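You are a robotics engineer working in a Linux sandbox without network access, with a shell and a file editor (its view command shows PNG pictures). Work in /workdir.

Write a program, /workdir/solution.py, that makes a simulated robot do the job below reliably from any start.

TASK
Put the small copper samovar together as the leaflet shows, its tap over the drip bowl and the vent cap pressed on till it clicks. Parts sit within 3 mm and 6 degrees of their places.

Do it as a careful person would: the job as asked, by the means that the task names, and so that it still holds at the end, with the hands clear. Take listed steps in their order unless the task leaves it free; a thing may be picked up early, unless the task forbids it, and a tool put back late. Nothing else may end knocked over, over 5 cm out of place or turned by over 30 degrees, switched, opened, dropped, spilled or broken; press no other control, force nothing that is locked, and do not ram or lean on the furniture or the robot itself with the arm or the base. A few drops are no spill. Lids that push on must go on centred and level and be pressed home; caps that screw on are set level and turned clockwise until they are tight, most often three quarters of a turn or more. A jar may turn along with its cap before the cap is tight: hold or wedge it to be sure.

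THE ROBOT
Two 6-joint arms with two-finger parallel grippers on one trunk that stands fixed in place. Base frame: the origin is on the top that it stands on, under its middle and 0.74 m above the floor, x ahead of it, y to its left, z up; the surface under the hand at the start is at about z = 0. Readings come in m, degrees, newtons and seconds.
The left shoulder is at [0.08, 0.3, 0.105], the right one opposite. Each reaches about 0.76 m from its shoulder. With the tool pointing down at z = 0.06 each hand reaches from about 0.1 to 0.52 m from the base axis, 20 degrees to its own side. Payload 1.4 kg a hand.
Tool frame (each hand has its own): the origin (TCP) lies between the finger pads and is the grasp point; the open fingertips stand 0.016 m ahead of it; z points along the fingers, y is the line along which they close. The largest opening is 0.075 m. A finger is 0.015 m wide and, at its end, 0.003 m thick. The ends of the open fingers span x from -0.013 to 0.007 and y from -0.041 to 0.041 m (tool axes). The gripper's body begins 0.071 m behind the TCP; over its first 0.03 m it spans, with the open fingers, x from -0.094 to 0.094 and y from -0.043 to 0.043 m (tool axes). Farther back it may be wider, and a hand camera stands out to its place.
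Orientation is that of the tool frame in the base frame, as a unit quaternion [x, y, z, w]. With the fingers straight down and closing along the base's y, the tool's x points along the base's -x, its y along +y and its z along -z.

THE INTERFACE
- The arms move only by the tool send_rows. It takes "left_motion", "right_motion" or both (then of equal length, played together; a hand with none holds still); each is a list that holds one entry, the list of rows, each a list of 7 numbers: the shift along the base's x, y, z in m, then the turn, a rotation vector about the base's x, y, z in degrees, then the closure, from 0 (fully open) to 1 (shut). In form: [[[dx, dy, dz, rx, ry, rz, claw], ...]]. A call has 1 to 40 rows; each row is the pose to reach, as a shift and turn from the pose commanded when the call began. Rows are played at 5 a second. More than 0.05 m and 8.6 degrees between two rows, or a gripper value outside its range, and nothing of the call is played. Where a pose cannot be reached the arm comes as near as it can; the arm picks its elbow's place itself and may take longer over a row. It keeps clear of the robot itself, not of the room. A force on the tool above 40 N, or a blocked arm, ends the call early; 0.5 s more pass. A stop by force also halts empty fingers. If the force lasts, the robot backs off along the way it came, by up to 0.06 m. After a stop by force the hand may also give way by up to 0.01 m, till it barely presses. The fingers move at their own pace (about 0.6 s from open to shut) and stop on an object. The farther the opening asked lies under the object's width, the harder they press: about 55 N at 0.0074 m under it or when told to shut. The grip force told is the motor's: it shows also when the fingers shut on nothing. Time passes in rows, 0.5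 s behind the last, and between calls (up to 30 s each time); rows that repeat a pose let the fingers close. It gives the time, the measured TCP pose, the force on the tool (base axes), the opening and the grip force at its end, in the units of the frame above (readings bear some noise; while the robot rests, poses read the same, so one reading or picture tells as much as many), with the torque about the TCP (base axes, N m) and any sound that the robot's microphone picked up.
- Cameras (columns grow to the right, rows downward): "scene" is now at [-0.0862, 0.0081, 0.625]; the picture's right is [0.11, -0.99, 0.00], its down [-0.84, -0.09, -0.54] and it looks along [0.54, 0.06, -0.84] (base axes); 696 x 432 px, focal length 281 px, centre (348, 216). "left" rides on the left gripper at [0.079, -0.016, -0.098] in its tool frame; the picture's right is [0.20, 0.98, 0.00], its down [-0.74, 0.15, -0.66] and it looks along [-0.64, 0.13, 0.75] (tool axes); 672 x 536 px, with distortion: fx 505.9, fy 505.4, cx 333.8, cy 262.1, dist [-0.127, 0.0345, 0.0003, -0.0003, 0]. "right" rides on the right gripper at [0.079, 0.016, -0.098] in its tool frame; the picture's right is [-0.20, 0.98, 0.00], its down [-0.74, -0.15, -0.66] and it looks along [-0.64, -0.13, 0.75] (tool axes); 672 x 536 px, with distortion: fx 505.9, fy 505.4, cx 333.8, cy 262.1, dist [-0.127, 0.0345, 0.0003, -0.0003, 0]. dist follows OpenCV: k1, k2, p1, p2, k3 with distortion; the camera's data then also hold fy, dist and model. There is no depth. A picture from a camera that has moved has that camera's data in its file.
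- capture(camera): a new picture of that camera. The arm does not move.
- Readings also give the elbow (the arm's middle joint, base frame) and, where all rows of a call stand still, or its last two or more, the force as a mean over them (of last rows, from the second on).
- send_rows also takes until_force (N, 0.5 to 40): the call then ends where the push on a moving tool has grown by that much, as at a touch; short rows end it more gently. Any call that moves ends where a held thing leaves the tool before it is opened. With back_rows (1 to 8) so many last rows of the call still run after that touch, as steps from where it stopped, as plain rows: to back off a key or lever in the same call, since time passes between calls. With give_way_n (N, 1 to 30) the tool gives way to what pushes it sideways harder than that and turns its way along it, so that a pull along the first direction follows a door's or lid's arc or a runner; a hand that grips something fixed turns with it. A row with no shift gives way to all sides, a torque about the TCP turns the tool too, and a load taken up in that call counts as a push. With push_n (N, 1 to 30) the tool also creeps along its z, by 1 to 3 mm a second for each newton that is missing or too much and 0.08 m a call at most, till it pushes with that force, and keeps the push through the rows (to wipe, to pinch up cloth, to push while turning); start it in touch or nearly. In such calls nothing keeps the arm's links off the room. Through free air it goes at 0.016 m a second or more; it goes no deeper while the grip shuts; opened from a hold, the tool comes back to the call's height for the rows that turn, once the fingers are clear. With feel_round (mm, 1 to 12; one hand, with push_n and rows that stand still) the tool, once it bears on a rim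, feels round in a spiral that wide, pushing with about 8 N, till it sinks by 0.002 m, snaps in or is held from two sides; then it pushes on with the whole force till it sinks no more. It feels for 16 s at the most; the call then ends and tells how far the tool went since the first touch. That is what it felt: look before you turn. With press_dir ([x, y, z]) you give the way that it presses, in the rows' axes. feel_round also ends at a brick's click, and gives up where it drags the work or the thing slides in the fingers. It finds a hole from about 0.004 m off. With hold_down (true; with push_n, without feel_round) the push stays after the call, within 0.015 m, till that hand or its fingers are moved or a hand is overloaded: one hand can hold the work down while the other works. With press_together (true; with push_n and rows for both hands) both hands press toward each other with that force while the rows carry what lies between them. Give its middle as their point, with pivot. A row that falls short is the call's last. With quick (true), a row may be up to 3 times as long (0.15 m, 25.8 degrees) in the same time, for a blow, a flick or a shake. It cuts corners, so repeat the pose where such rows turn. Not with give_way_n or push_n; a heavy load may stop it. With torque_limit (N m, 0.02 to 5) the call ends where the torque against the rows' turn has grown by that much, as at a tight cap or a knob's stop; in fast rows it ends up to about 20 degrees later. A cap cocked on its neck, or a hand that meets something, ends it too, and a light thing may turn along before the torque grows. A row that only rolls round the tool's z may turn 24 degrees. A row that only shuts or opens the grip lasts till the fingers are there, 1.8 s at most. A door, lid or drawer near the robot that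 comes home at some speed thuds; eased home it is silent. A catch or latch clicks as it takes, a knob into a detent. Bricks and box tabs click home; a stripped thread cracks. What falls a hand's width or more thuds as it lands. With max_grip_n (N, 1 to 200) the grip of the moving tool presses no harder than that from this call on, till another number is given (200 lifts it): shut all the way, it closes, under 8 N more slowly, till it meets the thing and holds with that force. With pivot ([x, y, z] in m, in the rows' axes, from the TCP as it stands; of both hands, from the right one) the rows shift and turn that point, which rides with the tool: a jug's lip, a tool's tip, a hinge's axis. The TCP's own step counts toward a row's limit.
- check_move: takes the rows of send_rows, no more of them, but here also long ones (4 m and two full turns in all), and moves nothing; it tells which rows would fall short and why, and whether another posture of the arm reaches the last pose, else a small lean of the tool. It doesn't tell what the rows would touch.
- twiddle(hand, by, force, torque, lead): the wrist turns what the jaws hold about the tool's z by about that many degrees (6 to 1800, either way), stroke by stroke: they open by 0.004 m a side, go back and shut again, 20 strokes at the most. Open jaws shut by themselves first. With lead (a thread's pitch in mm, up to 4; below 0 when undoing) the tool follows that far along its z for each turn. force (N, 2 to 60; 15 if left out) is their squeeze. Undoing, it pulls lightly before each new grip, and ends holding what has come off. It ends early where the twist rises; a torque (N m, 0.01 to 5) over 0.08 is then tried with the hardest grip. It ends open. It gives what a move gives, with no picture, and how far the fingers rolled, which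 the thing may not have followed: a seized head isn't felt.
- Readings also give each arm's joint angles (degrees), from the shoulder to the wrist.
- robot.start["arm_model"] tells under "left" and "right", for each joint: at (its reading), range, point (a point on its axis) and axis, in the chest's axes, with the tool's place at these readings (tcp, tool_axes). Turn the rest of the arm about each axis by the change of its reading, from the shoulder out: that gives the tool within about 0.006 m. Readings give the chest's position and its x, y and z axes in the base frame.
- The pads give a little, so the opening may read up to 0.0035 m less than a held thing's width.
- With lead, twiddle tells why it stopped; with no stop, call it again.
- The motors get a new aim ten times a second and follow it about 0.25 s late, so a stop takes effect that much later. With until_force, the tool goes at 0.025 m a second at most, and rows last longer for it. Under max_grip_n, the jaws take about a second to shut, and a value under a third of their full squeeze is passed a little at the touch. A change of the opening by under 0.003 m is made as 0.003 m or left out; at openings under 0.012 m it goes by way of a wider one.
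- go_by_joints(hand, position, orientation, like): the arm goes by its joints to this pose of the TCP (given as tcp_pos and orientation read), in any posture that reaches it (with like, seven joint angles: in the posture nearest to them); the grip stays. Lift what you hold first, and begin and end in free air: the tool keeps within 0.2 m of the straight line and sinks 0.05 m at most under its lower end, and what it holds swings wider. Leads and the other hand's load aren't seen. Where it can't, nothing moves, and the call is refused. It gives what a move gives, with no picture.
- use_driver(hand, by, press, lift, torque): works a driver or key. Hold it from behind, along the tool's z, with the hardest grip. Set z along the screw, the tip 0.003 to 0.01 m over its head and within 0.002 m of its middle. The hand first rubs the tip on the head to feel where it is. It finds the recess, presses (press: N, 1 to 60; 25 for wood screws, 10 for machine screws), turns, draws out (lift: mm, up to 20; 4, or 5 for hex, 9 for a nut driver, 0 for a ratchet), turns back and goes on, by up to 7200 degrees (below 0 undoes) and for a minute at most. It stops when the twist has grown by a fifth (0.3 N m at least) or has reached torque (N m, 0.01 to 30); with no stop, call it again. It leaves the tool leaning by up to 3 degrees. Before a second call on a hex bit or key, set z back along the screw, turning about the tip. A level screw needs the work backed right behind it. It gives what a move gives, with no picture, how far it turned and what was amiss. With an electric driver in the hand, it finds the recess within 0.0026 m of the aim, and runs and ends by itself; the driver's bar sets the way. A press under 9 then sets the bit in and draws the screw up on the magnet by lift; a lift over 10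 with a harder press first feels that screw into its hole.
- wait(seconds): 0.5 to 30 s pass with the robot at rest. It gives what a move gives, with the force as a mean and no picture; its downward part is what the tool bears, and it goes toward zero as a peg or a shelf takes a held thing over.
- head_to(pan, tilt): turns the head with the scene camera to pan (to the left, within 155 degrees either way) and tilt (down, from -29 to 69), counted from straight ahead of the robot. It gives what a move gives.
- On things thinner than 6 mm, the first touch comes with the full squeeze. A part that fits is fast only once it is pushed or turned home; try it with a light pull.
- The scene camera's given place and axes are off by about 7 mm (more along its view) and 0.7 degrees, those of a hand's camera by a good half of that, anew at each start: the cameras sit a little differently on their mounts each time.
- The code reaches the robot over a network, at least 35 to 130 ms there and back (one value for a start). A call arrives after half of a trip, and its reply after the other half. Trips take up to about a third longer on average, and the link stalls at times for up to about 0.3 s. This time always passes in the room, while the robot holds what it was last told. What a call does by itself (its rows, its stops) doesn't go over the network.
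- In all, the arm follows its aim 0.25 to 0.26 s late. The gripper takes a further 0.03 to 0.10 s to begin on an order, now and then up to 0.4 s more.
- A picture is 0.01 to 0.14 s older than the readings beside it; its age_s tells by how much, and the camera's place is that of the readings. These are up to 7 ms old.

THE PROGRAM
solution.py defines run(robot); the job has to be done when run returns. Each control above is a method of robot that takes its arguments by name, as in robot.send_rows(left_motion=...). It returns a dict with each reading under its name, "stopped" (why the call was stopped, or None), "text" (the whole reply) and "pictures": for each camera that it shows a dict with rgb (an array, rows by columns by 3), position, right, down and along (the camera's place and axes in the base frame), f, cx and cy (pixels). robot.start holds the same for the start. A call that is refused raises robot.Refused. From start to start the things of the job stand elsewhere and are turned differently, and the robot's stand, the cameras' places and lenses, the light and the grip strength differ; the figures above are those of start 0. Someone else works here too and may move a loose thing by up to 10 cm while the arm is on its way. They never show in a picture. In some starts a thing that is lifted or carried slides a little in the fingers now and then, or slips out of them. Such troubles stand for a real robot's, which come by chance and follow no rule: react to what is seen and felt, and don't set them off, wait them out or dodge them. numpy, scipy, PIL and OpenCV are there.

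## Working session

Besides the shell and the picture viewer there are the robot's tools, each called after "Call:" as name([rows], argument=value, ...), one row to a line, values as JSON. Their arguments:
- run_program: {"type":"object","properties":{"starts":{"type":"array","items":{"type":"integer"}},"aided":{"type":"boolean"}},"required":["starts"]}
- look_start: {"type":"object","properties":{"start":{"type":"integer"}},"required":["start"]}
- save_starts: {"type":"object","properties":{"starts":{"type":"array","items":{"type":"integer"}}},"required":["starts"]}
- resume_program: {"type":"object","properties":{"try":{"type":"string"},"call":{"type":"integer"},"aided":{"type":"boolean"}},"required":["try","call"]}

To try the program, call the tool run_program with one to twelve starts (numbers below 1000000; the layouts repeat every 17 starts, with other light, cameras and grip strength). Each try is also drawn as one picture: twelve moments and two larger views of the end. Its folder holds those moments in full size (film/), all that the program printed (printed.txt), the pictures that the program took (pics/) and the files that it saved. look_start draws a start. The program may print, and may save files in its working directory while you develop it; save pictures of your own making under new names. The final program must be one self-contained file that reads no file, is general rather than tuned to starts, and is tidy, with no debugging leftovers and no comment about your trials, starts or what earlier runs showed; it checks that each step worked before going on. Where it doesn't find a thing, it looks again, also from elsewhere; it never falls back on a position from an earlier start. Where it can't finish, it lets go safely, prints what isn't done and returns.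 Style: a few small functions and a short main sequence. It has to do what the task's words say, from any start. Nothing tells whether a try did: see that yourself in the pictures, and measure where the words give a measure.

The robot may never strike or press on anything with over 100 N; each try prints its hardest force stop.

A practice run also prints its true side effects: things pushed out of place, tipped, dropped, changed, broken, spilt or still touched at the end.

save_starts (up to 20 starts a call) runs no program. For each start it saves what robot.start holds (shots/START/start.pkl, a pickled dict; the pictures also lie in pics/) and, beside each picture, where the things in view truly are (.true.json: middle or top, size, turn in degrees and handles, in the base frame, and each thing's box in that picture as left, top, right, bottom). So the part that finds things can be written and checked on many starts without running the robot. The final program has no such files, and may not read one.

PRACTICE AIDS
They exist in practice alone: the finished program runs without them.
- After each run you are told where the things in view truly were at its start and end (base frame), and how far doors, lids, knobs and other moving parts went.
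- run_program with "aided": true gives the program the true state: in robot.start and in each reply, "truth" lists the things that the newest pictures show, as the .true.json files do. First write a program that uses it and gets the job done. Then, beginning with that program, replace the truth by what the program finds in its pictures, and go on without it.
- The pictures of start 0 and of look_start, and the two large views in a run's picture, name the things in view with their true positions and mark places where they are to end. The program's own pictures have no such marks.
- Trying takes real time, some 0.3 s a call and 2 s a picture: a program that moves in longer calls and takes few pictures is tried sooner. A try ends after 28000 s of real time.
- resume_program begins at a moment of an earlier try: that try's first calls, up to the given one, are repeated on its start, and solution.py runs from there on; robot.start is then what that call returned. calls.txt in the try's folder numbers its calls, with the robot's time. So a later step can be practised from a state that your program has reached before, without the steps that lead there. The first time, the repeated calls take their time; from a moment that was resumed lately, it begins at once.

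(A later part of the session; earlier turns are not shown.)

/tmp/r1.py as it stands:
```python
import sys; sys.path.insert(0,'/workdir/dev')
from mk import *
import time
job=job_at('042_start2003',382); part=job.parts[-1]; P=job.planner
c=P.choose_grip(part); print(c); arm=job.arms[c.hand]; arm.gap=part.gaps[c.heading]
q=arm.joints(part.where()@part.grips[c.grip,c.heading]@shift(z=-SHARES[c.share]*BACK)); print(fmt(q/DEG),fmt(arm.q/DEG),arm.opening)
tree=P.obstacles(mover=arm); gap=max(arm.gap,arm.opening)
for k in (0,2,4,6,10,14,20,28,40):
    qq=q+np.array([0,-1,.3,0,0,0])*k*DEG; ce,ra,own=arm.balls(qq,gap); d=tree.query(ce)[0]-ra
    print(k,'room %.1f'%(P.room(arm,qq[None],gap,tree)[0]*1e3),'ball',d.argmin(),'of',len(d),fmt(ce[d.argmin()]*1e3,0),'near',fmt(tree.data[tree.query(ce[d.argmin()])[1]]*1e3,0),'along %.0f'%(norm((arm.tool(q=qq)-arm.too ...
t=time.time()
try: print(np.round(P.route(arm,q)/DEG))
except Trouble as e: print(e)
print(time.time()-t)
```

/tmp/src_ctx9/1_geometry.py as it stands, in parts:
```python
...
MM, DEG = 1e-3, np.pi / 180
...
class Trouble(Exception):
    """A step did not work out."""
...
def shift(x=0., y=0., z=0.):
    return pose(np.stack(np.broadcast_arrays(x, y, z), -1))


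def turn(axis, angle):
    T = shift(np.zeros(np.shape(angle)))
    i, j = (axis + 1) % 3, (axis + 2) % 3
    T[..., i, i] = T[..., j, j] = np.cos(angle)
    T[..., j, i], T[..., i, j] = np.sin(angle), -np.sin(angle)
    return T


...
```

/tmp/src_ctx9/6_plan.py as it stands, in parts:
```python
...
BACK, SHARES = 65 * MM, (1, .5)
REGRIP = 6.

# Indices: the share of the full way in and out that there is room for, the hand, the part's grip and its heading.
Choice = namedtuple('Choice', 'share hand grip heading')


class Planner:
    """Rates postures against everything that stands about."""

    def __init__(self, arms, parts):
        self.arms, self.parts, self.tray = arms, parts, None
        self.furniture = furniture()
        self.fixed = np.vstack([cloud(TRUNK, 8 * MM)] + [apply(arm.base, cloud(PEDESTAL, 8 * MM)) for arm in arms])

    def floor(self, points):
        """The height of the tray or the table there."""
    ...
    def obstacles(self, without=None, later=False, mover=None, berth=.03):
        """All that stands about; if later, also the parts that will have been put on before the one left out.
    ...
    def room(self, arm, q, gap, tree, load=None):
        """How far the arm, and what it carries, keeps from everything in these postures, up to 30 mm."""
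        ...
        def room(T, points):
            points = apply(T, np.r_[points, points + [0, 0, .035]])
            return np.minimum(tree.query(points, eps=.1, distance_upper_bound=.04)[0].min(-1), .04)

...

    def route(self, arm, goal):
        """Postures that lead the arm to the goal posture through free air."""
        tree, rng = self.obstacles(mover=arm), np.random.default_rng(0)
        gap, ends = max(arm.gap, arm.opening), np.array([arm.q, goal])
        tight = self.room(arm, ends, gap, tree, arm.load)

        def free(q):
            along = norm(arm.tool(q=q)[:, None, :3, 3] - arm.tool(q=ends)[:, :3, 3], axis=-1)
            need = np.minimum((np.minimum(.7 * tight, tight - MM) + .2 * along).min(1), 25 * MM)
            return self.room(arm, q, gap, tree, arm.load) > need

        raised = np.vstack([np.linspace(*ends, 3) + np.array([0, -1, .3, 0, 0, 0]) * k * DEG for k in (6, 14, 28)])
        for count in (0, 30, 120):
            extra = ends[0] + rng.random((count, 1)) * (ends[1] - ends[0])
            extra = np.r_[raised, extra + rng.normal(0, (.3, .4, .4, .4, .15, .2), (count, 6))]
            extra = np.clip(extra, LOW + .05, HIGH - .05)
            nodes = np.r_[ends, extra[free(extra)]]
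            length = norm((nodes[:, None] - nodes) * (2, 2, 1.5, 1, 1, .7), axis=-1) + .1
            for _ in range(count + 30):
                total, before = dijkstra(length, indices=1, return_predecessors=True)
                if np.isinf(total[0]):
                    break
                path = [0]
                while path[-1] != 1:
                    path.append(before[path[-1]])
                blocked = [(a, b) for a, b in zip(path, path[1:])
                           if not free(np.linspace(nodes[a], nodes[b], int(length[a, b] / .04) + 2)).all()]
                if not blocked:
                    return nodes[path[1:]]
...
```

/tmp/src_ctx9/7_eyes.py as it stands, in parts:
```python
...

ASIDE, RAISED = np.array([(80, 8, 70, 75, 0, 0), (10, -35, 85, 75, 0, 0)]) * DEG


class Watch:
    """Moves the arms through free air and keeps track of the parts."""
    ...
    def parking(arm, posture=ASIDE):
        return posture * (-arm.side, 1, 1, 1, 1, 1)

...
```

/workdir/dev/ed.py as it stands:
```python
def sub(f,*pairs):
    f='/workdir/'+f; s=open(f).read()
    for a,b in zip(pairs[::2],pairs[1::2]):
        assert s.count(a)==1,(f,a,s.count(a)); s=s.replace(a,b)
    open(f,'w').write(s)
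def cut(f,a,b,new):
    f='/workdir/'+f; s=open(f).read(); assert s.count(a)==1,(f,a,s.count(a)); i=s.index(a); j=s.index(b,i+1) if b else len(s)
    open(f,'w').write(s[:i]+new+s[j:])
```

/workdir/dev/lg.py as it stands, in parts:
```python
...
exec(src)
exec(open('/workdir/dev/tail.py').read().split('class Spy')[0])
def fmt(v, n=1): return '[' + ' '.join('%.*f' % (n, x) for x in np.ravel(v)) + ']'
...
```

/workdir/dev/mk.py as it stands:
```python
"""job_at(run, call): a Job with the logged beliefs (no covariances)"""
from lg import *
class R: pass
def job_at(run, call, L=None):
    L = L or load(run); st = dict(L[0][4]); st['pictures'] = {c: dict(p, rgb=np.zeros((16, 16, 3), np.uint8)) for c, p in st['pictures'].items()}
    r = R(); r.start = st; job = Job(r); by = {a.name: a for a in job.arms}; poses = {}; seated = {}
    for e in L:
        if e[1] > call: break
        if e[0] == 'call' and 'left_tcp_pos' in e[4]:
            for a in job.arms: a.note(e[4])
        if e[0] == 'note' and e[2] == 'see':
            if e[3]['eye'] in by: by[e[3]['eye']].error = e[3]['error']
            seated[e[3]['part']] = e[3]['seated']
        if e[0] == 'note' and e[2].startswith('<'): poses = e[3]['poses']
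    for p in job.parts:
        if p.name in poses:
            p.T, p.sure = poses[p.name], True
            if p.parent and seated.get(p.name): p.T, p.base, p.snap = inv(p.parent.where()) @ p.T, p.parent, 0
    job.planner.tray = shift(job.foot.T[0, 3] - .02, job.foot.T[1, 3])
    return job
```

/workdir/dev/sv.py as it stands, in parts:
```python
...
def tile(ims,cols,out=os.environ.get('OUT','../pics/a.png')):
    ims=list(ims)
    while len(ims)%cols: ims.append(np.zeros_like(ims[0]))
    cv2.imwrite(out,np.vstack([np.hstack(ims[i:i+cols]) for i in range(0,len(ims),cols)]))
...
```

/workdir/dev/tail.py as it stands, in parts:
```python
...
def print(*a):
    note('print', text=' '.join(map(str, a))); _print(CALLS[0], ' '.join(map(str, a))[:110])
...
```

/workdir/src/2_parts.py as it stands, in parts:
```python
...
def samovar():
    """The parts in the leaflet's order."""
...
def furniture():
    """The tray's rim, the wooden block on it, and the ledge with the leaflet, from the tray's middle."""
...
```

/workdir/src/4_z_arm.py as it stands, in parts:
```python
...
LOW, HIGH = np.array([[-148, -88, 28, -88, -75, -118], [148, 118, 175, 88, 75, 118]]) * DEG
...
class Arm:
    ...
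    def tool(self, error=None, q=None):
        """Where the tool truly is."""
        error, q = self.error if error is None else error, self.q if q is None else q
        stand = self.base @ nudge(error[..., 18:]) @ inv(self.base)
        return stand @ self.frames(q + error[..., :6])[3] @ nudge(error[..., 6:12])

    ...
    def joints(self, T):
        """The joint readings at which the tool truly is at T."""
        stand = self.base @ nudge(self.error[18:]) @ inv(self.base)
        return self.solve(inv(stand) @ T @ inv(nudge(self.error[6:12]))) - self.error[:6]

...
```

```bash
cd /workdir; cat src/8_job.py src/9_main.py; cat dev/ed.py; cat build.sh
```

```text
# ---------------------------------------------------------------- taking and putting

def apart(A, B):
    """How far two poses are apart, with a radian counted as 0.1 m."""
    return norm(twist(inv(A) @ B) * np.r_[1, 1, 1, .1, .1, .1])


class Job(Watch):
    def approach(self, part):
        """Brings a hand before the part, looking again until the part is where the grip was planned for."""
        choice = self.planner.choose_grip(part)
        for _ in range(4):
            arm, grip, share = self.arms[choice.hand], part.grips[choice.grip, choice.heading], SHARES[choice.share]
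            before = grip @ shift(z=-share * BACK)
            arm.withdraw()
            arm.gap, arm.span = part.gaps[choice.heading], part.widths[choice.heading]
            self.travel(arm, arm.joints(part.where() @ before))
            if part not in self.look(arm, part):
                self.find(part)
            planned, choice = choice, self.planner.choose_grip(part, keep=choice)
            if choice != planned:
                part.failed[planned[1:]] += 2
            elif apart(arm.tool(), part.where() @ before) < .02:
                part.failed[choice.hand, :, (choice.heading + np.arange(-1, 2)) % len(HEADINGS)] += 1.5
                return arm, grip, share
        raise Trouble(f'the {part.name} does not stay where it was seen')

    def pick(self, part):
        arm, grip, share = self.approach(part)
        arm.way_out, planned = arm.tool(), part.where()
        arm.steer(part.where() @ grip @ shift(z=-28 * MM))
        if part not in self.look(arm, part) and self.in_sight(arm, part) or apart(planned, part.where()) > .012:
            raise Trouble(f'the {part.name} is not where it was')
        arm.steer(part.where() @ grip @ shift(z=-8 * MM), step=.01)
        for _ in range(3):
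            miss = (part.where() @ grip - arm.tool())[:3, 3]
            if norm(miss) > .9 * MM:
                arm.move(miss, step=.01)
        arm.grip(0)
        if not arm.holds():
            raise Trouble(f'the fingers missed the {part.name}')
        arm.way_out = shift(z=self.planner.rise(part, part.where(), share)) @ arm.tool()
        self.take(arm, part)
        arm.withdraw()
        self.check_held(part)
        part.failed[:] = 0

    def take(self, arm, part):
        """The pads draw the part's axis to their middle."""
        self.belief.rebase(part, arm)
        arm.load, part.flat = part, False
        pads = adjoint(inv(part.T) @ shift(z=8 * MM))
        self.belief.loosen(part, pads @ spread(np.r_[.7, 2, .7], np.r_[2, 1.5, 1]) @ pads.T + part.stray(0, 2, 0, 0))
        z = apply(inv(part.T), np.array([0, 0, 8 * MM]))[0, 2]
        self.belief.assume(part, np.array([[0, 0, z], [0, 0, z + .02]] + [[0, .02, z]] * int(arm.span < .01)), Y, 0, .2)

    def check_held(self, part, *under):
        """Looks how the part lies in the fingers, and over what. What that hand can't see, the other one looks at."""
        seen = self.look(part.base, part, *under)
        if not {part, *under} <= set(seen):
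            seen += self.inspect(part, *under)
            self.park()
        if part not in seen:
            raise Trouble(f'the {part.name} does not show in the fingers')
        if under and not any(other.seated for other in seen):
            part.base.withdraw()
            self.search()
            raise Trouble('the samovar is not where it was')

    @staticmethod
    def hover(arm, miss):
        """Moves the hand until miss gives nothing sideways and little downward."""
        for _ in range(5):
            if norm(miss()[:2]) > .5 * MM or miss()[2] < -2 * MM:
                arm.move(miss() * [1, 1, miss()[2] < 0], step=.01)

    def line_up(self, part, goal, entry, *under):
        """Brings the held part down to just over the place that goal gives."""
        def descend(height):
            if apart(planned, goal() @ inv(part.T)) > .012:
                raise Trouble(f'the {part.name} or its place has shifted')
            arm.steer(shift(z=entry + height) @ goal() @ inv(part.T), step=.01)

        arm, planned = part.base, goal() @ inv(part.T)
        self.look(arm, part, *under)
        arm.way_out = arm.tool()
        descend(13 * MM)
        self.check_held(part, *under)
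        descend(7 * MM)
        self.hover(arm, lambda: (shift(z=entry + 3 * MM) @ goal() - part.where())[:3, 3])

    @staticmethod
    def lower(arm, miss, give=4 * MM):
        """Moves the hand straight down until miss gives nothing, or till it bears on something."""
        blocked = 0
        while blocked < give and (before := miss())[2] < -.3 * MM:
            step = np.clip(-before[2], 2 * MM, 5 * MM)
            arm.move(np.r_[.6 * before[:2], -step], step=.003)
            blocked = max(0, blocked + step - 1.2 * (miss() - before)[2])

    def let_go(self, arm, home):
        """Hands the weight over, opens and draws back. At home the part is seated, until a picture tells otherwise."""
        part, arm.load = arm.load, None
        self.belief.rebase(part, part.parent if home else None)
        if home:
            self.belief.forget(part, pose(part.seat) @ turn(Z, yaw_of(part.T)), part.stray(.6, 4, .3, .3), part.parent)
            self.belief.jostle(part, .7)
        else:
            self.belief.loosen(part, part.stray(1.5, 2, 2, 2))
        arm.way_out = arm.tool() @ shift(z=-BACK)
        if part.weight:
            arm.bear_on(np.array([0, 0, -part.weight]))
        arm.grip(arm.span + LET_GO)
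        arm.withdraw()

    def put(self, part, anywhere=False):
        """Takes the held part home, or if this grip can't, to a spot from which another can."""
        arm, (turned, spot) = part.base, self.planner.choose_place(part, anywhere)
        home = spot is None

        def goal():
            """Leaning fingers leave a part a hair ahead, and the play of the stack must not add up."""
            T = part.home() @ turned if home else spot
            inward = np.clip(.6 * (self.foot.T - T)[:3, 3], -.8 * MM, .8 * MM) * (home and not part.seat[:2].any())
            return pose((inward + (T @ inv(part.T))[:3, :3] @ (.3 * MM, 0, -MM)) * (1, 1, 0)) @ T

        self.travel(arm, arm.joints(shift(z=self.planner.rise(part, goal())) @ goal() @ inv(part.T)))
        self.line_up(part, goal, part.entry * home, *[part.parent] * home)
        arm.sounds = ''
        self.lower(arm, lambda: (goal() - part.where())[:3, 3])
        if home and (part.where() - goal())[2, 3] > 3.5 * MM:
            raise Trouble(f'the {part.name} met something on the way in')
        self.let_go(arm, home)
        if home:
            self.verify(arm, part)
        elif part not in self.look(arm, part):
            self.find(part)

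    def press(self, part):
        """Presses on the part with the shut fingers, then looks whether what it sits on has stayed put."""
        arm, push = self.planner.choose_push(part)
        arm.withdraw()
        arm.gap, arm.sounds = 0, ''
        self.travel(arm, arm.joints(part.home() @ push @ shift(z=-BACK)))
        self.look(arm, part, part.parent)
        arm.way_out = arm.tool()
        arm.steer(shift(z=15 * MM) @ part.home() @ push)
        self.look(arm, part, part.parent)
        self.belief.jostle(part, 2.5)
        self.push_down(arm, apply(part.home() @ push, TIP)[0], -part.home()[:3, 0])
        arm.withdraw()
        self.verify(arm, part)
        self.inspect(part.parent)

    def push_down(self, arm, point, inward):
        """Sets the fingers' TIP on the point and pushes ever harder till it snaps; a little inward, so nothing tips."""
        def miss():
            return point - apply(arm.tool(), TIP)[0]

        self.hover(arm, lambda: miss() + (0, 0, 5 * MM))
        aims = [arm.aim]
        self.lower(arm, miss, give=2.5 * MM)
        while 'snap' not in arm.sounds and len(aims) < 16 and arm.reply[arm.name + '_contact_force'][2] < 32:
            aims.append(arm.aim)
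            arm.bear_on(2.5 * (.08 * inward - (0, 0, 1)), TIP, miss() * (.7, .7, 0))
        arm.play(aims[::-1])

    @staticmethod
    def misfit(part):
        """How far the part is off its place, as a share of what will just do."""
        miss = min((twist(inv(part.home() @ other) @ part.where()) for other in part.turns), key=lambda m: abs(m[5]))
        return max(norm(miss[:3]) / (3 * MM), norm(miss[3:5]) / (4 * DEG),
                   abs(miss[5]) / (5 * DEG) * (part.folds < len(HEADINGS)))

    def verify(self, arm, part):
        """Looks whether the part sits on its place; if not, it counts as loose again."""
        if part.snap and 'snap' in arm.sounds:
            part.seat[2], part.snap, part.fast, part.flat = part.seat[2] - part.snap, 0, True, True
            return self.belief.forget(part, pose(part.seat), part.stray(.2, 0, .2, .2), part.parent)
        seen = part in self.look(arm, part)
        if not seen or self.in_view(arm, part) < .8 or self.misfit(part) > .5:
            seen = self.inspect(part)
        views = self.visit(*part.bounds(), 3)
        while seen and self.belief.turn_doubt(part) > .8 * DEG and (arm := next(views, None)):
            self.look(arm, part)
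        part.flat = bool(seen) and self.misfit(part) < .75
        if not part.flat:
            self.belief.rebase(part, None)
            raise Trouble(f'the {part.name} does not sit on its place')

    def recover(self):
        """Gets the hands out of tight places after a mishap."""
        for arm in self.arms:
            if arm.load and not arm.holds():
                self.lose(arm.load)
                arm.load = None
            if not arm.load and arm.gap == 0 and arm.opening > 3 * MM:
                arm.grip(arm.span + TAKE)
            arm.withdraw()

    def move(self, part, until):
        """Picks and puts the part until the condition holds, trying again after mishaps."""
        for attempt in range(12):
            try:
                self.recover()
                self.keep_track()
                if part.T is None or attempt % 4 == 3:
                    (self.inspect if part.base else self.find)(part)
                if not part.held and until():
                    return
                if part.seated:
                    self.press(part)
                else:
                    if not part.held:
                        self.pick(part)
                    self.put(part)
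            except Trouble as trouble:
                print(f'Trying again: {trouble}.')
        raise Trouble(f'the {part.name} could not be put in its place')

    def put_on(self, part):
        for other in self.parts[:self.parts.index(part):-1]:
            if other.known:
                self.move(other, until=lambda: not self.planner.in_the_way(other, part))
        self.move(part, until=lambda: part.done)

    def look_over(self):
        """Looks at the tank and the teapot with both hands."""
        for arm, part in product(self.arms, (self.parts[3], self.parts[-3])):
            for q in self.viewpoints(arm, *part.bounds(), 1):
                with suppress(Trouble):
                    self.travel(arm, q)
                    self.look(arm, *[p for p in self.parts if p.folds < len(HEADINGS) and self.in_view(arm, p) > .5])

    def audit(self):
        """What has come off its place counts as loose again, with all that sits over it."""
        for i, part in enumerate(self.parts):
            if part.parent and part.seated and not part.fast and self.misfit(part) > .85:
                print(f'Going back: the {part.name} has come off its place.')
                for other in [part] if part.seat[:2].any() else self.parts[:i - 1:-1]:
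                    if other.seated and not other.fast:
                        self.belief.rebase(other, None)
                        other.flat = False

    def undone(self):
        return [part for part in self.parts if not part.done]

    def finish(self):
        """Sets down what is still held, and gets the hands clear."""
        with suppress(Trouble):
            self.recover()
        for arm in self.arms:
            with suppress(Trouble):
                if arm.load:
                    self.put(arm.load, anywhere=True)
            with suppress(Trouble):
                if arm.load:
                    arm.move(np.array([0, 0, -5 * MM]))
                    self.lower(arm, lambda: arm.load.where()[:3, 3] * (0, 0, -1))
                    self.let_go(arm, False)
        with suppress(Trouble):
            self.park()


def run(robot):
    job = Job(robot)
    try:
        job.get_ready()
        for _ in range(3 * len(job.parts)):
            if job.undone():
                job.put_on(job.undone()[0])
                if not job.undone():
                    job.look_over()
                job.audit()
    except Trouble as trouble:
        print(f'Stopped: {trouble}.')
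    job.finish()
    left = ', '.join(part.name for part in job.undone())
    print(f'Not in place: {left}.' if left else 'The samovar is put together.')
def sub(f,*pairs):
    f='/workdir/'+f; s=open(f).read()
    for a,b in zip(pairs[::2],pairs[1::2]):
        assert s.count(a)==1,(f,a,s.count(a)); s=s.replace(a,b)
    open(f,'w').write(s)
def cut(f,a,b,new):
    f='/workdir/'+f; s=open(f).read(); assert s.count(a)==1,(f,a,s.count(a)); i=s.index(a); j=s.index(b,i+1) if b else len(s)
    open(f,'w').write(s[:i]+new+s[j:])
#!/bin/bash
# build.sh [dev files...]: src/*.py + given dev files -> solution.py
cd /workdir; cat src/[0-9]*.py > solution.py; for f in "$@"; do cat dev/$f.py >> solution.py; done; python3 -m py_compile solution.py
```

```bash
cd /workdir; cat src/4_z_arm.py; OMP_NUM_THREADS=1 python3 /tmp/r1.py
```

```text
# ---------------------------------------------------------------- the robot

LOW, HIGH = np.array([[-148, -88, 28, -88, -75, -118], [148, 118, 175, 88, 75, 118]]) * DEG
FINGER = [(12.7, -6, 5.9, .1, 2.8), (-14.3, -26.9, 6, .1, 7.5), (-49, -57.4, 7, 5.7, 21.2), (-71, -75, 8, 2, 24)]
TIP = np.array([5.9, 0, 12.7]) * MM
TRUNK = [Lathe([(0, 0), (55, 0), (55, 20), (35, 70), (0, 70)]), *tube(30, (0, 0, 0), (-150, 0, 600))]
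PEDESTAL = [Lathe([(0, 0), (55, 0), (55, 150), (0, 150)]), box((-40, 40), (-105, 105), (0, 12))]


def finger_solids(gap):
    """Both fingers in the tool frame; FINGER lists cross sections as z, x from and to, y from and to."""
    return [Block([(x, side * (y + gap / MM / 2), z) for z, *span in sections for x in span[:2] for y in span[2:]])
            for side in (1, -1) for sections in (FINGER[:2], FINGER[1:])]


def hand_balls(gap, side):
    """Centres and radii of balls that fill the fingers, and with some margin the gripper and its camera."""
    balls = [(x, y, -91, 31, 0) for x in (-76, -40, -4) for y in (-42, 0, 42)]
    balls += [(-44, 0, -125, 45, 0), (-44, 0, -166, 45, 0), (25, 0, -115, 24, 0), (55, 8 * side, -108, 24, 0),
              (82, 16 * side, -103, 27, 0)]
    for x, z, r in ((-26, -22, 7), (-38, -34, 11), (-50, -44, 11), (-63, -53, 12), (-82, -62, 17)):
        balls += [(x, way * r, z, r, way) for way in (1, -1)]
    for z in (14, 9, 3, -4, -13, -24, -38, -54):
        x0, x1, y0, y1 = (np.interp(-z, [-s[0] for s in FINGER], [s[k] for s in FINGER]) for k in range(1, 5))
        r = (y1 - y0) / 2
        balls += [(x, way * (y0 + r), z, r, way) for x in np.linspace(x0 + r, x1 - r, 4) for way in (1, -1)]
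    balls = np.array(balls)
    return balls[:, :3] * MM + np.multiply.outer(gap, balls[:, 4:] * [0, .5, 0]), balls[:, 3] * MM


def rates(function, error):
    """How the pose that the function gives twists with each entry of the error."""
    return twist(inv(function(error)) @ function(error + 1e-6 * np.eye(len(error)))).T / 1e-6


class Head:
    """The scene camera, and how far it lies from its given place."""

    def __init__(self, robot):
        self.robot, self.error, self.doubt = robot, np.zeros(6), spread(np.r_[5, 5, 9], .6)

    def picture(self):
        self.view = View(self.robot.capture(camera='scene')['pictures']['scene'])

    def camera(self, error):
        return self.view.T @ nudge(error)


class Arm:
    """An arm with its gripper and camera.

    Its error holds the joints' zero offsets and twists of the tool (a drift that changes with the posture), of the
    camera's mount and of the arm's stand.
    """
    DRIFT, STIFFNESS = spread(.5, .12), np.array([300, 300, 300, 11, 11, 11])

    def __init__(self, robot, name):
        self.robot, self.name, self.side = robot, name, -1 if name == 'left' else 1
        self.base = shift(*robot.start['arm_model'][name]['point'][0][:2])
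        self.error = np.zeros(24)
        self.doubt = block_diag(np.diag(np.r_[1.2, .8, .8, 3.5, 1.5, 2] * DEG) ** 2, self.DRIFT,
                                spread(np.r_[4, 4, 5], .3), spread(np.r_[8, 4, 4], np.r_[.4, .8, .4]))
        self.sounds = ''
        self.note(robot.start)
        self.aim, self.gap, self.load, self.span, self.way_out = self.reading, WIDEST, None, 0, None
        self.mount = inv(self.reading) @ View(robot.start['pictures'][name]).T
        self.q_seen = self.q

    def note(self, reply):
        self.reply, self.opening = reply, reply[self.name + '_opening']
        self.sounds += str(reply.get('heard') or '')
        self.reading = pose(reply[self.name + '_tcp_pos'],
                            Rotation.from_quat(reply[self.name + '_orientation']).as_matrix())
        self.q = self.solve(self.reading)

    def frames(self, q):
        """The poses of the upper arm, the forearm, the wrist and the tool."""
        upper = self.base @ turn(Z, q[..., 0]) @ shift(.02, 0, .105) @ turn(Y, q[..., 1])
        fore = upper @ shift(z=.264) @ turn(Y, q[..., 2])
        wrist = fore @ shift(-.06, 0, .245) @ turn(Y, q[..., 3])
        tool = wrist @ shift(z=.074) @ turn(X, q[..., 4]) @ turn(Z, q[..., 5]) @ shift(.044, 0, .1663)
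        return upper, fore, wrist, tool

    def solve(self, T):
        """The joint angles for a tool pose; where it is too far off, the elbow comes out below its range."""
        W = inv(self.base) @ T @ shift(-.044, 0, -.1663)
        yaw = np.arctan2(W[..., 1, 3], W[..., 0, 3])
        W = turn(Z, -yaw) @ W
        lean = np.arctan2(W[..., 0, 2], W[..., 2, 2]) % (2 * np.pi)
        r, z = W[..., 0, 3] - .02 - .074 * np.sin(lean), W[..., 2, 3] - .105 - .074 * np.cos(lean)
        upper, fore = .264, np.hypot(.06, .245)
        bend = np.arccos(np.clip((r * r + z * z - upper ** 2 - fore ** 2) / (2 * upper * fore), -1, 1))
        shoulder = np.arctan2(r, z) - np.arctan2(fore * np.sin(bend), upper + fore * np.cos(bend))
        elbow = bend + np.arctan2(.06, .245)
        return np.stack([yaw, shoulder, elbow, lean - shoulder - elbow, -np.arcsin(np.clip(W[..., 1, 2], -1, 1)),
                         np.arctan2(W[..., 1, 0], W[..., 1, 1])], -1)

    def tool(self, error=None, q=None):
        """Where the tool truly is."""
        error, q = self.error if error is None else error, self.q if q is None else q
        stand = self.base @ nudge(error[..., 18:]) @ inv(self.base)
        return stand @ self.frames(q + error[..., :6])[3] @ nudge(error[..., 6:12])

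    where = tool

    def joints(self, T):
        """The joint readings at which the tool truly is at T."""
        stand = self.base @ nudge(self.error[18:]) @ inv(self.base)
        return self.solve(inv(stand) @ T @ inv(nudge(self.error[6:12]))) - self.error[:6]

    def camera(self, error):
        return self.tool(error) @ self.mount @ nudge(error[..., 12:18])

    def picture(self):
        self.view = View(self.robot.capture(camera=self.name)['pictures'][self.name])
        self.q = self.solve(pose(self.reading[:3, 3], (self.view.T @ inv(self.mount))[:3, :3]))

    def balls(self, q, gap):
        """Centres and radii of balls round the hand and the links, and the hand's distance from the upper arm."""
        upper, fore, wrist, _ = self.frames(q + self.error[:6])
        centres, radii = hand_balls(gap, self.side)
        centres = apply(self.tool(q=q), centres)
        local = apply(inv(upper), centres)
        local[..., 2] -= np.clip(local[..., 2], 0, .264)
        links = [apply(fore, np.array([[0, 0, 0], [-.04, 0, .06], [-.06, 0, .12], [-.06, 0, .18], [-.06, 0, .245]])),
                 apply(wrist, np.array([[.04, 0, .074]])), apply(upper, np.array([[0, 0, .15], [0, 0, .21]]))]
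        return (np.concatenate([centres, *links], -2), np.r_[radii, [.05] * 8],
                (norm(local, axis=-1) - radii).min(-1) - .05)

    def play(self, poses, rest=1, **options):
        """Sends the tool through poses as the readings count them."""
        claw = float(np.clip(1 - self.gap / WIDEST, 0, 1))
        poses = [*poses, *[poses[-1]] * rest]
        for first in range(0, len(poses), 20):
            part = np.array(poses[first:first + 20])
            rows = np.c_[part[:, :3, 3] - self.aim[:3, 3], twist(part @ inv(self.aim))[:, 3:] / DEG, [claw] * len(part)]
            try:
                self.note(self.robot.send_rows(**{self.name + '_motion': [rows.tolist()]}, **options))
            except self.robot.Refused as refusal:
                raise Trouble(refusal)
            self.aim = part[-1]
            if self.reply['stopped']:
                self.aim = self.reading
                raise Trouble(self.reply['stopped'])
            if 'out of reach' in self.reply['text'] and norm((self.aim - self.reading)[:3, 3]) > .02:
                self.aim = self.reading
                raise Trouble(f'the {self.name} arm fell short')

    def swing(self, *postures):
        """Goes straight in the joints from one posture to the next."""
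        if norm((self.aim - self.reading)[:3, 3]) > 9 * MM:
            self.aim = self.reading
        poses, last = [], self.solve(self.aim)
        for q in postures:
            way = self.frames(np.linspace(last, q, 50))[3]
            steps = twist(inv(way[:-1]) @ way[1:])
            rows = int(49 * max(norm(steps[:, :3], axis=1).max() / .04, norm(steps[:, 3:], axis=1).max() / .13)) + 1
            poses += [*self.frames(np.linspace(last, q, rows + 1)[1:])[3], way[-1]]
            last = q
        self.play(poses, rest=2)

    def steer(self, T, step=.02, **options):
        """Takes the tool straight to where it truly is at T, allowing for how far it now lags its aim."""
        want = self.frames(self.joints(T))[3]
        way = np.r_[want[:3, 3] - self.reading[:3, 3], twist(want @ inv(self.frames(self.q)[3]))[3:]]
        rows = int(max(norm(way[:3]) / step, norm(way[3:]) / .1)) + 1
        moves = nudge(np.linspace(0 * way, way, rows + 1)[1:])
        self.play(pose(self.aim[:3, 3] + moves[:, :3, 3], moves[:, :3, :3] @ self.aim[:3, :3]), **options)

    def move(self, way, **options):
        self.steer(pose(way) @ self.tool(), **options)

    def bear_on(self, force, point=(0, 0, 0), way=(0, 0, 0)):
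        """Shifts the aim that way, and on by as much as the soft joints need for this much more force at the point."""
        J = self.reading[:3, :3] @ rates(lambda q: self.frames(q)[3] @ pose(point), self.q)[:3]
        self.play([pose(way) @ self.frames(self.solve(self.aim) + force @ J / self.STIFFNESS)[3]])

    def withdraw(self):
        """Leaves a tight place in a straight line."""
        T, self.way_out = self.way_out, None
        if T is not None:
            self.steer(T, step=.015)

    def holds(self):
        return abs(self.opening + 1.5 * MM - self.span) < 3.5 * MM

    def grip(self, gap, **options):
        self.gap = gap
        self.play([self.aim], rest=2, **options)


Choice(share=np.int64(0), hand=np.int64(0), grip=np.int64(8), heading=np.int64(19))
[-54.6 16.1 100.4 20.0 -6.4 -8.2] [80.3 8.2 69.6 74.9 -0.3 0.5] 0.0556
0 room 28.0 ball 8 of 96 [337 5 156] near [377 30 121] along 0
2 room 30.0 ball 8 of 96 [334 8 166] near [377 30 121] along 12
4 room 30.0 ball 5 of 96 [350 -7 200] near [394 51 206] along 23
6 room 30.0 ball 5 of 96 [347 -3 210] near [394 51 206] along 35
10 room 30.0 ball 5 of 96 [340 6 230] near [394 52 217] along 58
14 room 30.0 ball 5 of 96 [333 16 248] near [394 53 219] along 80
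20 room 30.0 ball 8 of 96 [305 46 245] near [369 94 216] along 113
28 room 30.0 ball 94 of 96 [55 307 252] near [54 310 150] along 155
40 room 30.0 ball 94 of 96 [37 332 243] near [42 331 150] along 215
the left arm finds no free way
8.647580623626709
```

```bash
cd /workdir; cp -r src /tmp/src_ctx10; cat > /tmp/e1.py <<'EOF'
import sys; sys.path.insert(0,'/workdir/dev')
from ed import *
cut('src/6_plan.py','    def route(self, arm, goal):',None,'''    def route(self, arm, goal):
        """Postures that lead the arm to the goal posture through free air."""
        tree, gap, ends = self.obstacles(mover=arm), max(arm.gap, arm.opening), np.array([arm.q, goal])
        tight = self.room(arm, ends, gap, tree, arm.load)

        def free(q):
            along = norm(arm.tool(q=q)[:, None, :3, 3] - arm.tool(q=ends)[:, :3, 3], axis=-1)
            need = np.minimum((np.minimum(.7 * tight, tight - MM) + .2 * along).min(1), 25 * MM)
            return self.room(arm, q, gap, tree, arm.load) > need

        line = np.linspace(*ends, 3)
        raised = np.vstack([line + np.array([0, -1, .3, 0, 0, 0]) * k * DEG for k in (6, 14, 28, 42)])
        tucked = np.c_[line[:, 0], np.tile(RAISED[1:], (3, 1))]
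        for count in (0, 30, 90):
            extra = self.chance.normal(ends[0] + self.chance.random((count, 1)) * (ends[1] - ends[0]), SCATTER)
            extra = np.clip(np.r_[raised, tucked, extra], LOW + .05, HIGH - .05)
            if path := shortest_way(np.r_[ends, extra[free(extra)]], free):
                return path
        raise Trouble(f'the {arm.name} arm finds no free way')

''')
sub('src/6_plan.py','''class Planner:
''','''def shortest_way(postures, free):
    """The postures by way of which the first one leads to the second; none if all ways are blocked."""
    length = norm((postures[:, None] - postures) * (2, 2, 1.5, 1, 1, .7), axis=-1) + .1

    @cache
    def blocked(a, b):
        q = np.linspace(postures[a], postures[b], int(length[a, b] / .04) + 2)
        return not (free(q[::8]).all() and free(q).all())

    while True:
        total, onward = dijkstra(length, indices=1, return_predecessors=True)
        if np.isinf(total[0]):
            return []
        path = [0]
        while path[-1] != 1 and not blocked(path[-1], onward[path[-1]]):
            path.append(onward[path[-1]])
        if path[-1] == 1:
            return [*postures[path[1:]]]
        length[path[-1], onward[path[-1]]] = length[onward[path[-1]], path[-1]] = np.inf


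class Planner:
''','''        self.furniture = furniture()
''','''        self.furniture, self.chance = furniture(), np.random.default_rng(0)
''','''REGRIP = 6.
''','''REGRIP = 6.
ASIDE, RAISED = np.array([(80, 8, 70, 75, 0, 0), (10, -35, 85, 75, 0, 0)]) * DEG
SCATTER = np.array([.3, .4, .4, .4, .15, .2])
''')
sub('src/7_eyes.py','''ASIDE, RAISED = np.array([(80, 8, 70, 75, 0, 0), (10, -35, 85, 75, 0, 0)]) * DEG


''','')
EOF
python3 /tmp/e1.py; head -30 src/1_geometry.py; grep -n "chance" src/*.py; head -20 dev/lg.py
```

```text
"""Puts the small copper samovar together, in the order of its leaflet.

Every part has a small solid model whose outline is fitted to the pictures. One Kalman filter holds where the parts
are and how far each arm and hand camera lies from its readings. A planner picks the hand, the grip and the way.
Lengths are in m (models in mm), angles in radians, and poses are 4 x 4 matrices in the base frame.
"""
from collections import namedtuple
from contextlib import suppress
from itertools import chain, product

import cv2
import numpy as np
from numpy.linalg import inv, norm
from scipy.linalg import block_diag
from scipy.sparse.csgraph import dijkstra
from scipy.spatial import ConvexHull, cKDTree
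from scipy.spatial.transform import Rotation

MM, DEG = 1e-3, np.pi / 180
X, Y, Z = range(3)


class Trouble(Exception):
    """A step did not work out."""


# ---------------------------------------------------------------- poses

def unit(v):
    return v / np.maximum(norm(v, axis=-1, keepdims=True), 1e-12)
src/6_plan.py:38:        self.furniture, self.chance = furniture(), np.random.default_rng(0)
src/6_plan.py:221:            extra = self.chance.normal(ends[0] + self.chance.random((count, 1)) * (ends[1] - ends[0]), SCATTER)
src/7_eyes.py:8:        self.parts, self.chance = samovar(), np.random.default_rng(0)
src/7_eyes.py:95:        draws = self.chance.uniform((-1, 0, -1.4, .19, .1), (1, 1.2, 1.4, .37, .4), (3600, 5))
"""log tools: load(run) ; python3 dev/lg.py run [see|play|all] [from] [to]"""
import sys, glob, pickle, os
sys.path.insert(0, '/workdir')
import numpy as np, cv2
src = ''.join(open(f).read() for f in sorted(glob.glob('/workdir/src/[0-9]*.py')))
exec(src)
exec(open('/workdir/dev/tail.py').read().split('class Spy')[0])
def fmt(v, n=1): return '[' + ' '.join('%.*f' % (n, x) for x in np.ravel(v)) + ']'
def folder(run):
    return run if os.path.isdir(run) else sorted(glob.glob('/workdir/runs/*%s*' % run))[-1]
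def load(run):
    f = glob.glob(folder(run) + '/**/log.pkl', recursive=True)[0]
    return pickle.load(open(f, 'rb'))
def unpack(p):
    p = dict(p); p['rgb'] = cv2.imdecode(p['rgb'], 1); return p
PARTS = {p.name: p for p in samovar()}
def centre(name, T): return apply(T, PARTS[name].middle + [{'foot': -.040, 'tank': -.0265}.get(name, 0), 0, 0])[0]
def pictures(L):
    """yields (call, eye name, picture, [see notes])"""
    out = []; last = {}
```

```bash
cd /workdir; cat > /tmp/e2.py <<'EOF'
import sys; sys.path.insert(0,'/workdir/dev')
from ed import *
sub('src/1_geometry.py','from itertools import','from functools import cache\nfrom itertools import')
sub('src/7_eyes.py','''        self.parts, self.chance = samovar(), np.random.default_rng(0)
        self.foot = self.parts[0]
''','''        self.parts = samovar()
        self.foot = self.parts[0]
''','draws = self.chance.uniform','draws = self.planner.chance.uniform')
EOF
python3 /tmp/e2.py; OMP_NUM_THREADS=1 python3 /tmp/r1.py | tail -8
cat > /tmp/r2.py <<'EOF'
import sys; sys.path.insert(0,'/workdir/dev')
from mk import *
import time
job=job_at('042_start2003',382); P=job.planner
rng=np.random.default_rng(1)
bad=0;n=0;ts=[];ln=[]
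for arm in job.arms:
    other=job.arms[1-job.arms.index(arm)]; other.q=job.parking(other)
    arm.gap=arm.opening=.06
    tree=P.obstacles(mover=arm)
    T=np.array([shift(rng.uniform(.15,.55),rng.uniform(-.4,.4),rng.uniform(.03,.2))@turn(Z,rng.uniform(-1.5,1.5))@turn(Y,np.pi-rng.uniform(0,1.3))@turn(Z,rng.uniform(-1,1)) for _ in range(1500)])
    q=arm.joints(T); q=q[np.minimum(q-LOW,HIGH-q).min(1)>3*DEG]
    q=q[P.room(arm,q,.06,tree)>.008]
    print(len(q))
    for i in range(40):
        arm.q=job.parking(arm) if i%2 else q[-1-i]
        t=time.time(); n+=1
        try: ln.append(len(P.route(arm,q[i])))
        except Trouble as e: bad+=1; print(arm.name,fmt(arm.q/DEG,0),fmt(q[i]/DEG,0),P.room(arm,np.array([arm.q,q[i]]),.06,tree))
        ts.append(time.time()-t)
print(bad,n,np.round(np.percentile(ts,[50,90,100]),1),np.bincount(ln))
EOF
OMP_NUM_THREADS=1 python3 /tmp/r2.py
```

```text
2 room 30.0 ball 8 of 96 [334 8 166] near [377 30 121] along 12
4 room 30.0 ball 5 of 96 [350 -7 200] near [394 51 206] along 23
6 room 30.0 ball 5 of 96 [347 -3 210] near [394 51 206] along 35
10 room 30.0 ball 5 of 96 [340 6 230] near [394 52 217] along 58
14 room 30.0 ball 5 of 96 [333 16 248] near [394 53 219] along 80
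20 room 30.0 ball 8 of 96 [305 46 245] near [369 94 216] along 113
28 room 30.0 ball 94 of 96 [55 307 252] near [54 310 150] along 155
40 room 30.0 ball 94 of 96 [37 332 243] near [42 331 150] along 215
385
527
0 80 [0.  0.2 0.8] [ 0 48 18 13  1]Traceback (most recent call last):
  File "/tmp/r1.py", line 12, in <module>
    try: print(np.round(P.route(arm,q)/DEG))
                        ~~~~~~~~~~~~~~^~~~
TypeError: unsupported operand type(s) for /: 'list' and 'float'
```

```bash
cd /workdir; cat src/4_survey.py; cat dev/tint.py; cat src/5_belief.py
```

```text
# ---------------------------------------------------------------- searching by colour

CELL = 2.5 * MM
GRID = np.stack(np.meshgrid(np.arange(-.02, .64, CELL), np.arange(-.75, .75, CELL), [0.], indexing='ij'), -1)[:, :, 0]
TRAY_SIZE, TRAY_SHADE, TABLE_REACH = np.array([.33, .62]), np.array([-.8, -.51, -.54]), .53


def ramp(value, zero, one):
    return np.clip((value - zero) / (one - zero), 0, 1)


class Survey:
    """The tints in an eye's last picture, laid out over the table."""

    def __init__(self, eye, tray=None):
        self.view, self.back = eye.view, inv(eye.camera(eye.error))
        logs = np.log(cv2.GaussianBlur(self.view.rgb, (0, 0), .6) + 8)
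        ground = self.lay_out(logs, 12 * MM)
        self.tray = self.find_tray(ground) if tray is None else tray
        local = apply(inv(self.tray), GRID)[..., :2]
        self.on_table = (local[..., 0] < .21) & (abs(local[..., 1]) < TABLE_REACH)
        shade = (abs(local) < TRAY_SIZE / 2).all(-1)[..., None] * TRAY_SHADE
        ground = (ground - shade)[self.on_table & (ground[..., 0] > 0)]
        r, g, b = np.float32(logs - np.median(ground if len(ground) else logs[0], 0)).transpose(2, 0, 1)
        bright, warm, green = (r + g + b) / 3, r - b, g - (r + b) / 2
        plain = ramp(green, .1, .05)
        self.tints = {'warm': ramp(warm, .25, .5), 'brass': ramp(warm, .15, .4) * ramp(green, .08, .14),
                      'blue': plain * ramp(warm, -.2, -.4),
                      'pale': plain * ramp(warm, -.02, -.08) * ramp(bright, -1.1, -.65),
                      'dark': plain * ramp(abs(warm), .2, .1) * ramp(bright, -.35, -.6)}

    def lay_out(self, image, height):
        seen = apply(self.back, GRID.reshape(-1, 3) + [0, 0, height])
        px = np.where(self.view.shows(seen)[:, None], self.view.project(seen), -9).reshape(len(GRID), -1, 2)
        return cv2.remap(image, np.float32(px), None, cv2.INTER_LINEAR)

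    @staticmethod
    def find_tray(ground):
        ground = ground - np.median(ground[ground[..., 0] > 0], 0)
        green = np.uint8(ground[..., 1:].min(-1) - ground[..., 0] > .13)
        green = cv2.morphologyEx(green, cv2.MORPH_OPEN, np.ones((7, 7)))
        count, labels, stats, _ = cv2.connectedComponentsWithStats(green)
        if count < 2:
            raise Trouble('the tray is nowhere to be seen')
        middle, _, angle = cv2.minAreaRect(np.int32(np.argwhere(labels == 1 + stats[1:, 4].argmax())))
        return pose(GRID[0, 0] + CELL * np.r_[middle, 0]) @ turn(Z, ((angle + 45) % 90 - 45) * DEG)

    def cover(self, points, radii, tints=None):
        """Leaves balls of those radii round the points out of the search for those tints, or for all."""
        seen, mask = apply(self.back, points), np.ones(self.view.size[::-1], np.uint8)
        sizes = radii * self.view.f[0] * norm(seen, axis=1) / np.maximum(seen[:, 2], .05) ** 2
        for px, size in zip(self.view.project(seen)[seen[:, 2] > .05], sizes[seen[:, 2] > .05]):
            cv2.circle(mask, (round(px[0]), round(px[1])), int(size + 1), 0, -1)
        for tint in tints or self.tints:
            self.tints[tint] *= mask

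    def blobs(self, part, count):
        """The best places for the part by its tint: how well each stands out, and where it is."""
        tint, radius, height = part.mark
        plan = self.lay_out(self.tints[tint], height + TRAY_FLOOR / 2)
        near, far = (cv2.GaussianBlur(plan, (0, 0), k * radius / CELL) for k in (.55, 1.1))
        score = 2 * (near - far)
        peaks = (score >= cv2.dilate(score, np.ones((int(radius / CELL) * 2 + 1,) * 2)))
        peaks &= self.on_table & (score > .2)
        return [(score[peaks][k], GRID[peaks][k]) for k in np.argsort(-score[peaks])[:count]]

    def tinted(self, part, T):
        """How much of the part's tint shows where it would be at T (camera frame)."""
        tint, radius, height = part.mark
        disc = np.vstack([ring(r, radius / 4) * r for r in radius * np.array([.25, .55, .85])])
        px = self.view.project(apply(T, np.array([0, 0, height])) + disc @ self.back[:3, :3].T)
        return cv2.remap(self.tints[tint], np.float32(px[None]), None, cv2.INTER_LINEAR).mean()


from lg import *
class Eye: pass
out=[]
for d in sorted(sum([glob.glob('/workdir/runs/%s*'%a) for a in sys.argv[2:]],[])):
    if not glob.glob(d+'/**/log.pkl',recursive=True): continue
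    L=load(d); tr={}
    for e in L:
        if e[0]=='call':
            for t in e[4].get('truth') or []: tr.setdefault(t['name'],t)
    if 'green tray' not in tr: continue
    tray=shift(*tr['green tray']['centre'][:2])
    for c,eye,p,notes in pictures(L):
        notes=[n for n in notes if n['moved']=='MAKEOUT' and n['truth'] and n['fit'][0]>.4]
        if not notes: continue
        E=Eye(); E.view=View(unpack(p)); E.error=0; E.camera=lambda e:notes[0]['camera']; S=Survey(E,tray)
        for n in notes:
            part=PARTS[n['part']]; T=n['fit'][2]; W=n['camera']@T
            t=true_pose(n['truth']); dist=norm((apply(W,part.middle)[0]-(apply(t,part.middle)[0] if part.folds==1 else n['truth']['centre']))[:2])
            out.append((d.split('/')[-1],c,eye,n['part'],n['ok'],n['fit'][0],S.tinted(part,T),dist))
pickle.dump(out,open(sys.argv[1],'wb'))
# ---------------------------------------------------------------- knowing where things are

class Belief:
    """A Kalman filter over the cameras' errors and the parts' poses."""
    FOUND, HELD, GONE = .4, .33, .25

    def __init__(self, eyes, parts):
        self.eyes, self.parts = eyes, parts
        self.cov = block_diag(*[member.doubt for member in eyes + parts])
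        first = 0
        for member in eyes + parts:
            member.slot = slice(first, first + len(member.doubt))
            first = member.slot.stop

    def select(self, member):
        return np.eye(len(self.cov))[member.slot]

    def sway(self, thing):
        """How the pose of a tool or a part twists with the state."""
        if isinstance(thing, Arm):
            return rates(thing.tool, thing.error) @ self.select(thing)
        return self.select(thing) + (adjoint(inv(thing.T)) @ self.sway(thing.base) if thing.base else 0)

    def loosen(self, part, cov):
        self.cov[part.slot, part.slot] += cov

    def jostle(self, part, degrees):
        """All that the part sits on may have given a little."""
        for other in part.under:
            self.loosen(other, other.stray(.1, degrees, 0, 0) if other.parent else other.stray(.5, .2, 0, 0))

    def turn_doubt(self, part):
        return self.cov[part.slot, part.slot][5, 5] ** .5

    def forget(self, part, T, cov, base=None):
        part.T, part.base, self.cov[part.slot], self.cov[:, part.slot] = T, base, 0, 0
        self.loosen(part, cov)

    def restate(self, part, T, H):
        F = np.eye(len(self.cov))
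        F[part.slot] = H
        part.T, self.cov = T, F @ self.cov @ F.T

    def spot(self, eye, part, seen, cov):
        """The part lies loose at seen in the camera's frame, give or take cov."""
        H = adjoint(inv(seen)) @ rates(eye.camera, eye.error) @ self.select(eye)
        self.restate(part, eye.camera(eye.error) @ seen, H)
        self.loosen(part, cov)
        part.base = None

    def rebase(self, part, base):
        T = inv(base.where()) @ part.where() if base else part.where()
        self.restate(part, T, self.sway(part) - (adjoint(inv(T)) @ self.sway(base) if base else 0))
        part.base = base

    def correct(self, H, before, after, miss):
        """Takes in that H times the state, with covariance before, came out at miss with covariance after."""
        gain = self.cov @ H.T @ inv(before)
        self.cov -= gain @ (before - after) @ gain.T
        self.cov = (self.cov + self.cov.T) / 2
        step = gain @ miss
        for eye in self.eyes:
            eye.error += step[eye.slot]
        for part in self.parts:
            if part.T is not None:
                part.T = part.T @ nudge(step[part.slot])

    def assume(self, part, points, axis, level, mm):
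        """Those points of the part lie at that level along an axis of its base, unless the pictures deny it."""
        across = part.T[axis, :3] + 0 * points
        H, miss = np.c_[across, np.cross(points, across)] @ self.select(part), level - apply(part.T, points)[:, axis]
        S = H @ self.cov @ H.T + np.eye(len(points)) * (mm * MM) ** 2
        if fits := miss @ inv(S) @ miss < 25:
            self.correct(H, S, 0 * S, miss)
        return fits

    def wander(self, arm):
        """The drift is lost, little by little, as the posture changes."""
        kept = np.exp(-norm(arm.q - arm.q_seen) / (40 * DEG))
        drift = slice(arm.slot.start + 6, arm.slot.start + 12)
        arm.q_seen = arm.q
        arm.error[6:12] *= kept
        self.cov[drift] *= kept
        self.cov[:, drift] *= kept
        self.cov[drift, drift] += (1 - kept ** 2) * arm.DRIFT

    def expect(self, eye, part):
        """The part's pose in the camera's frame, how that twists with the state, and its covariance."""
        guess = inv(eye.camera(eye.error)) @ part.where()
        H = self.sway(part) - adjoint(inv(guess)) @ rates(eye.camera, eye.error) @ self.select(eye)
        depth = np.r_[apply(guess, part.middle)[0] @ guess[:3, :3], 0, 0, 0] * .1 * MM / part.radius
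        about = adjoint(pose(part.middle))
        blur = np.outer(depth, depth) + about @ spread(.12, .15 * MM / part.radius / DEG) @ about.T
        return guess, H, H @ self.cov @ H.T + blur

    def screens(self, eye, part):
        """What may hide the part from that camera."""
        back = inv(eye.camera(eye.error))
        screens = [(finger_solids(arm.opening) + [box((-95, 28), (-90, 90), (-72, -90))], back @ arm.tool())
                   for arm in {eye, part.base} if isinstance(arm, Arm)]
        ray = apply(back @ part.where(), part.middle)[0]
        for other in self.parts:
            if other is not part and other.known:
                at = back @ other.where()
                middle = apply(at, other.middle)[0]
                nearest = ray * np.clip(middle @ ray / (ray @ ray), 0, 1)
                if norm(middle - nearest) < 1.3 * (other.radius + part.radius):
                    screens.append((other.solids, at))
        return screens

    def see(self, eye, part, strays=(), turns=np.eye(4)[None]):
        """Fits the part to the eye's last picture.

        Only if it fits clearly better that way, it is taken to have turned by one of the turns, and the strays
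        (pairs of a part and a covariance) to have moved. For a part that the fingers feel, a fainter outline will do.
        """
        def stray():
            return sum(H[:, other.slot] @ cov @ H[:, other.slot].T for other, cov in strays)

        screens, (guess, H, S) = self.screens(eye, part), self.expect(eye, part)
        enough = self.HELD if part.held else self.FOUND
        fit = eye.view.locate(part.solids, part.middle, guess, S, screens, tries=2)
        if strays:
            far = eye.view.locate(part.solids, part.middle, guess, S + stray(), screens, turns)
            if far.score > max(fit.score + .03, enough) and far.merit > fit.merit + 6 + 30 * tilt_of(far.turn):
                fit = far
                self.restate(part, part.T @ fit.turn, adjoint(inv(fit.turn)) @ self.select(part))
                for other, cov in strays:
                    self.loosen(other, cov)
                guess, H, S = self.expect(eye, part)
        if fit.score > enough:
            self.correct(H, S, inv(fit.told + inv(S)), twist(inv(guess) @ fit.T))
            part.missed = False
            if strays and part.folds == 1:
                self.see_turn(eye, part, screens)
        elif fit.score < self.GONE and eye.view.share(part.solids, guess, screens) > .7:
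            part.missed = True
        return fit.score > enough

    def see_turn(self, eye, part, screens):
        """A turn about its axis shows only in a part's handles and knobs, so these are tried by themselves."""
        angles = np.r_[-24:25:2, 180] * DEG
        other, margin = eye.view.facing(part.solids, self.expect(eye, part)[0], screens, angles, 3 * DEG)
        if margin > 8 and abs(yaw_of(other)) > 3 * DEG:
            self.restate(part, part.T @ other, adjoint(inv(other)) @ self.select(part))
            self.loosen(part, part.stray(0, 2, 0, 0))

    def see_fingers(self, arm):
        """The fingers show where the camera sits on the hand."""
        at = shift(z=-20 * MM)
        solids = [Block(apply(inv(at), block.corners) / MM) for block in finger_solids(arm.opening)]
        guess = inv(arm.mount @ nudge(arm.error[12:18])) @ at
        H = -adjoint(inv(guess)) @ self.select(arm)[12:18]
        S = H @ self.cov @ H.T + spread(.25, .3)
        fit = arm.view.locate(solids, np.zeros(3), guess, S, tries=8)
        if fit.score > self.FOUND:
            self.correct(H, S, inv(fit.told + inv(S)), twist(inv(guess) @ fit.T))
```

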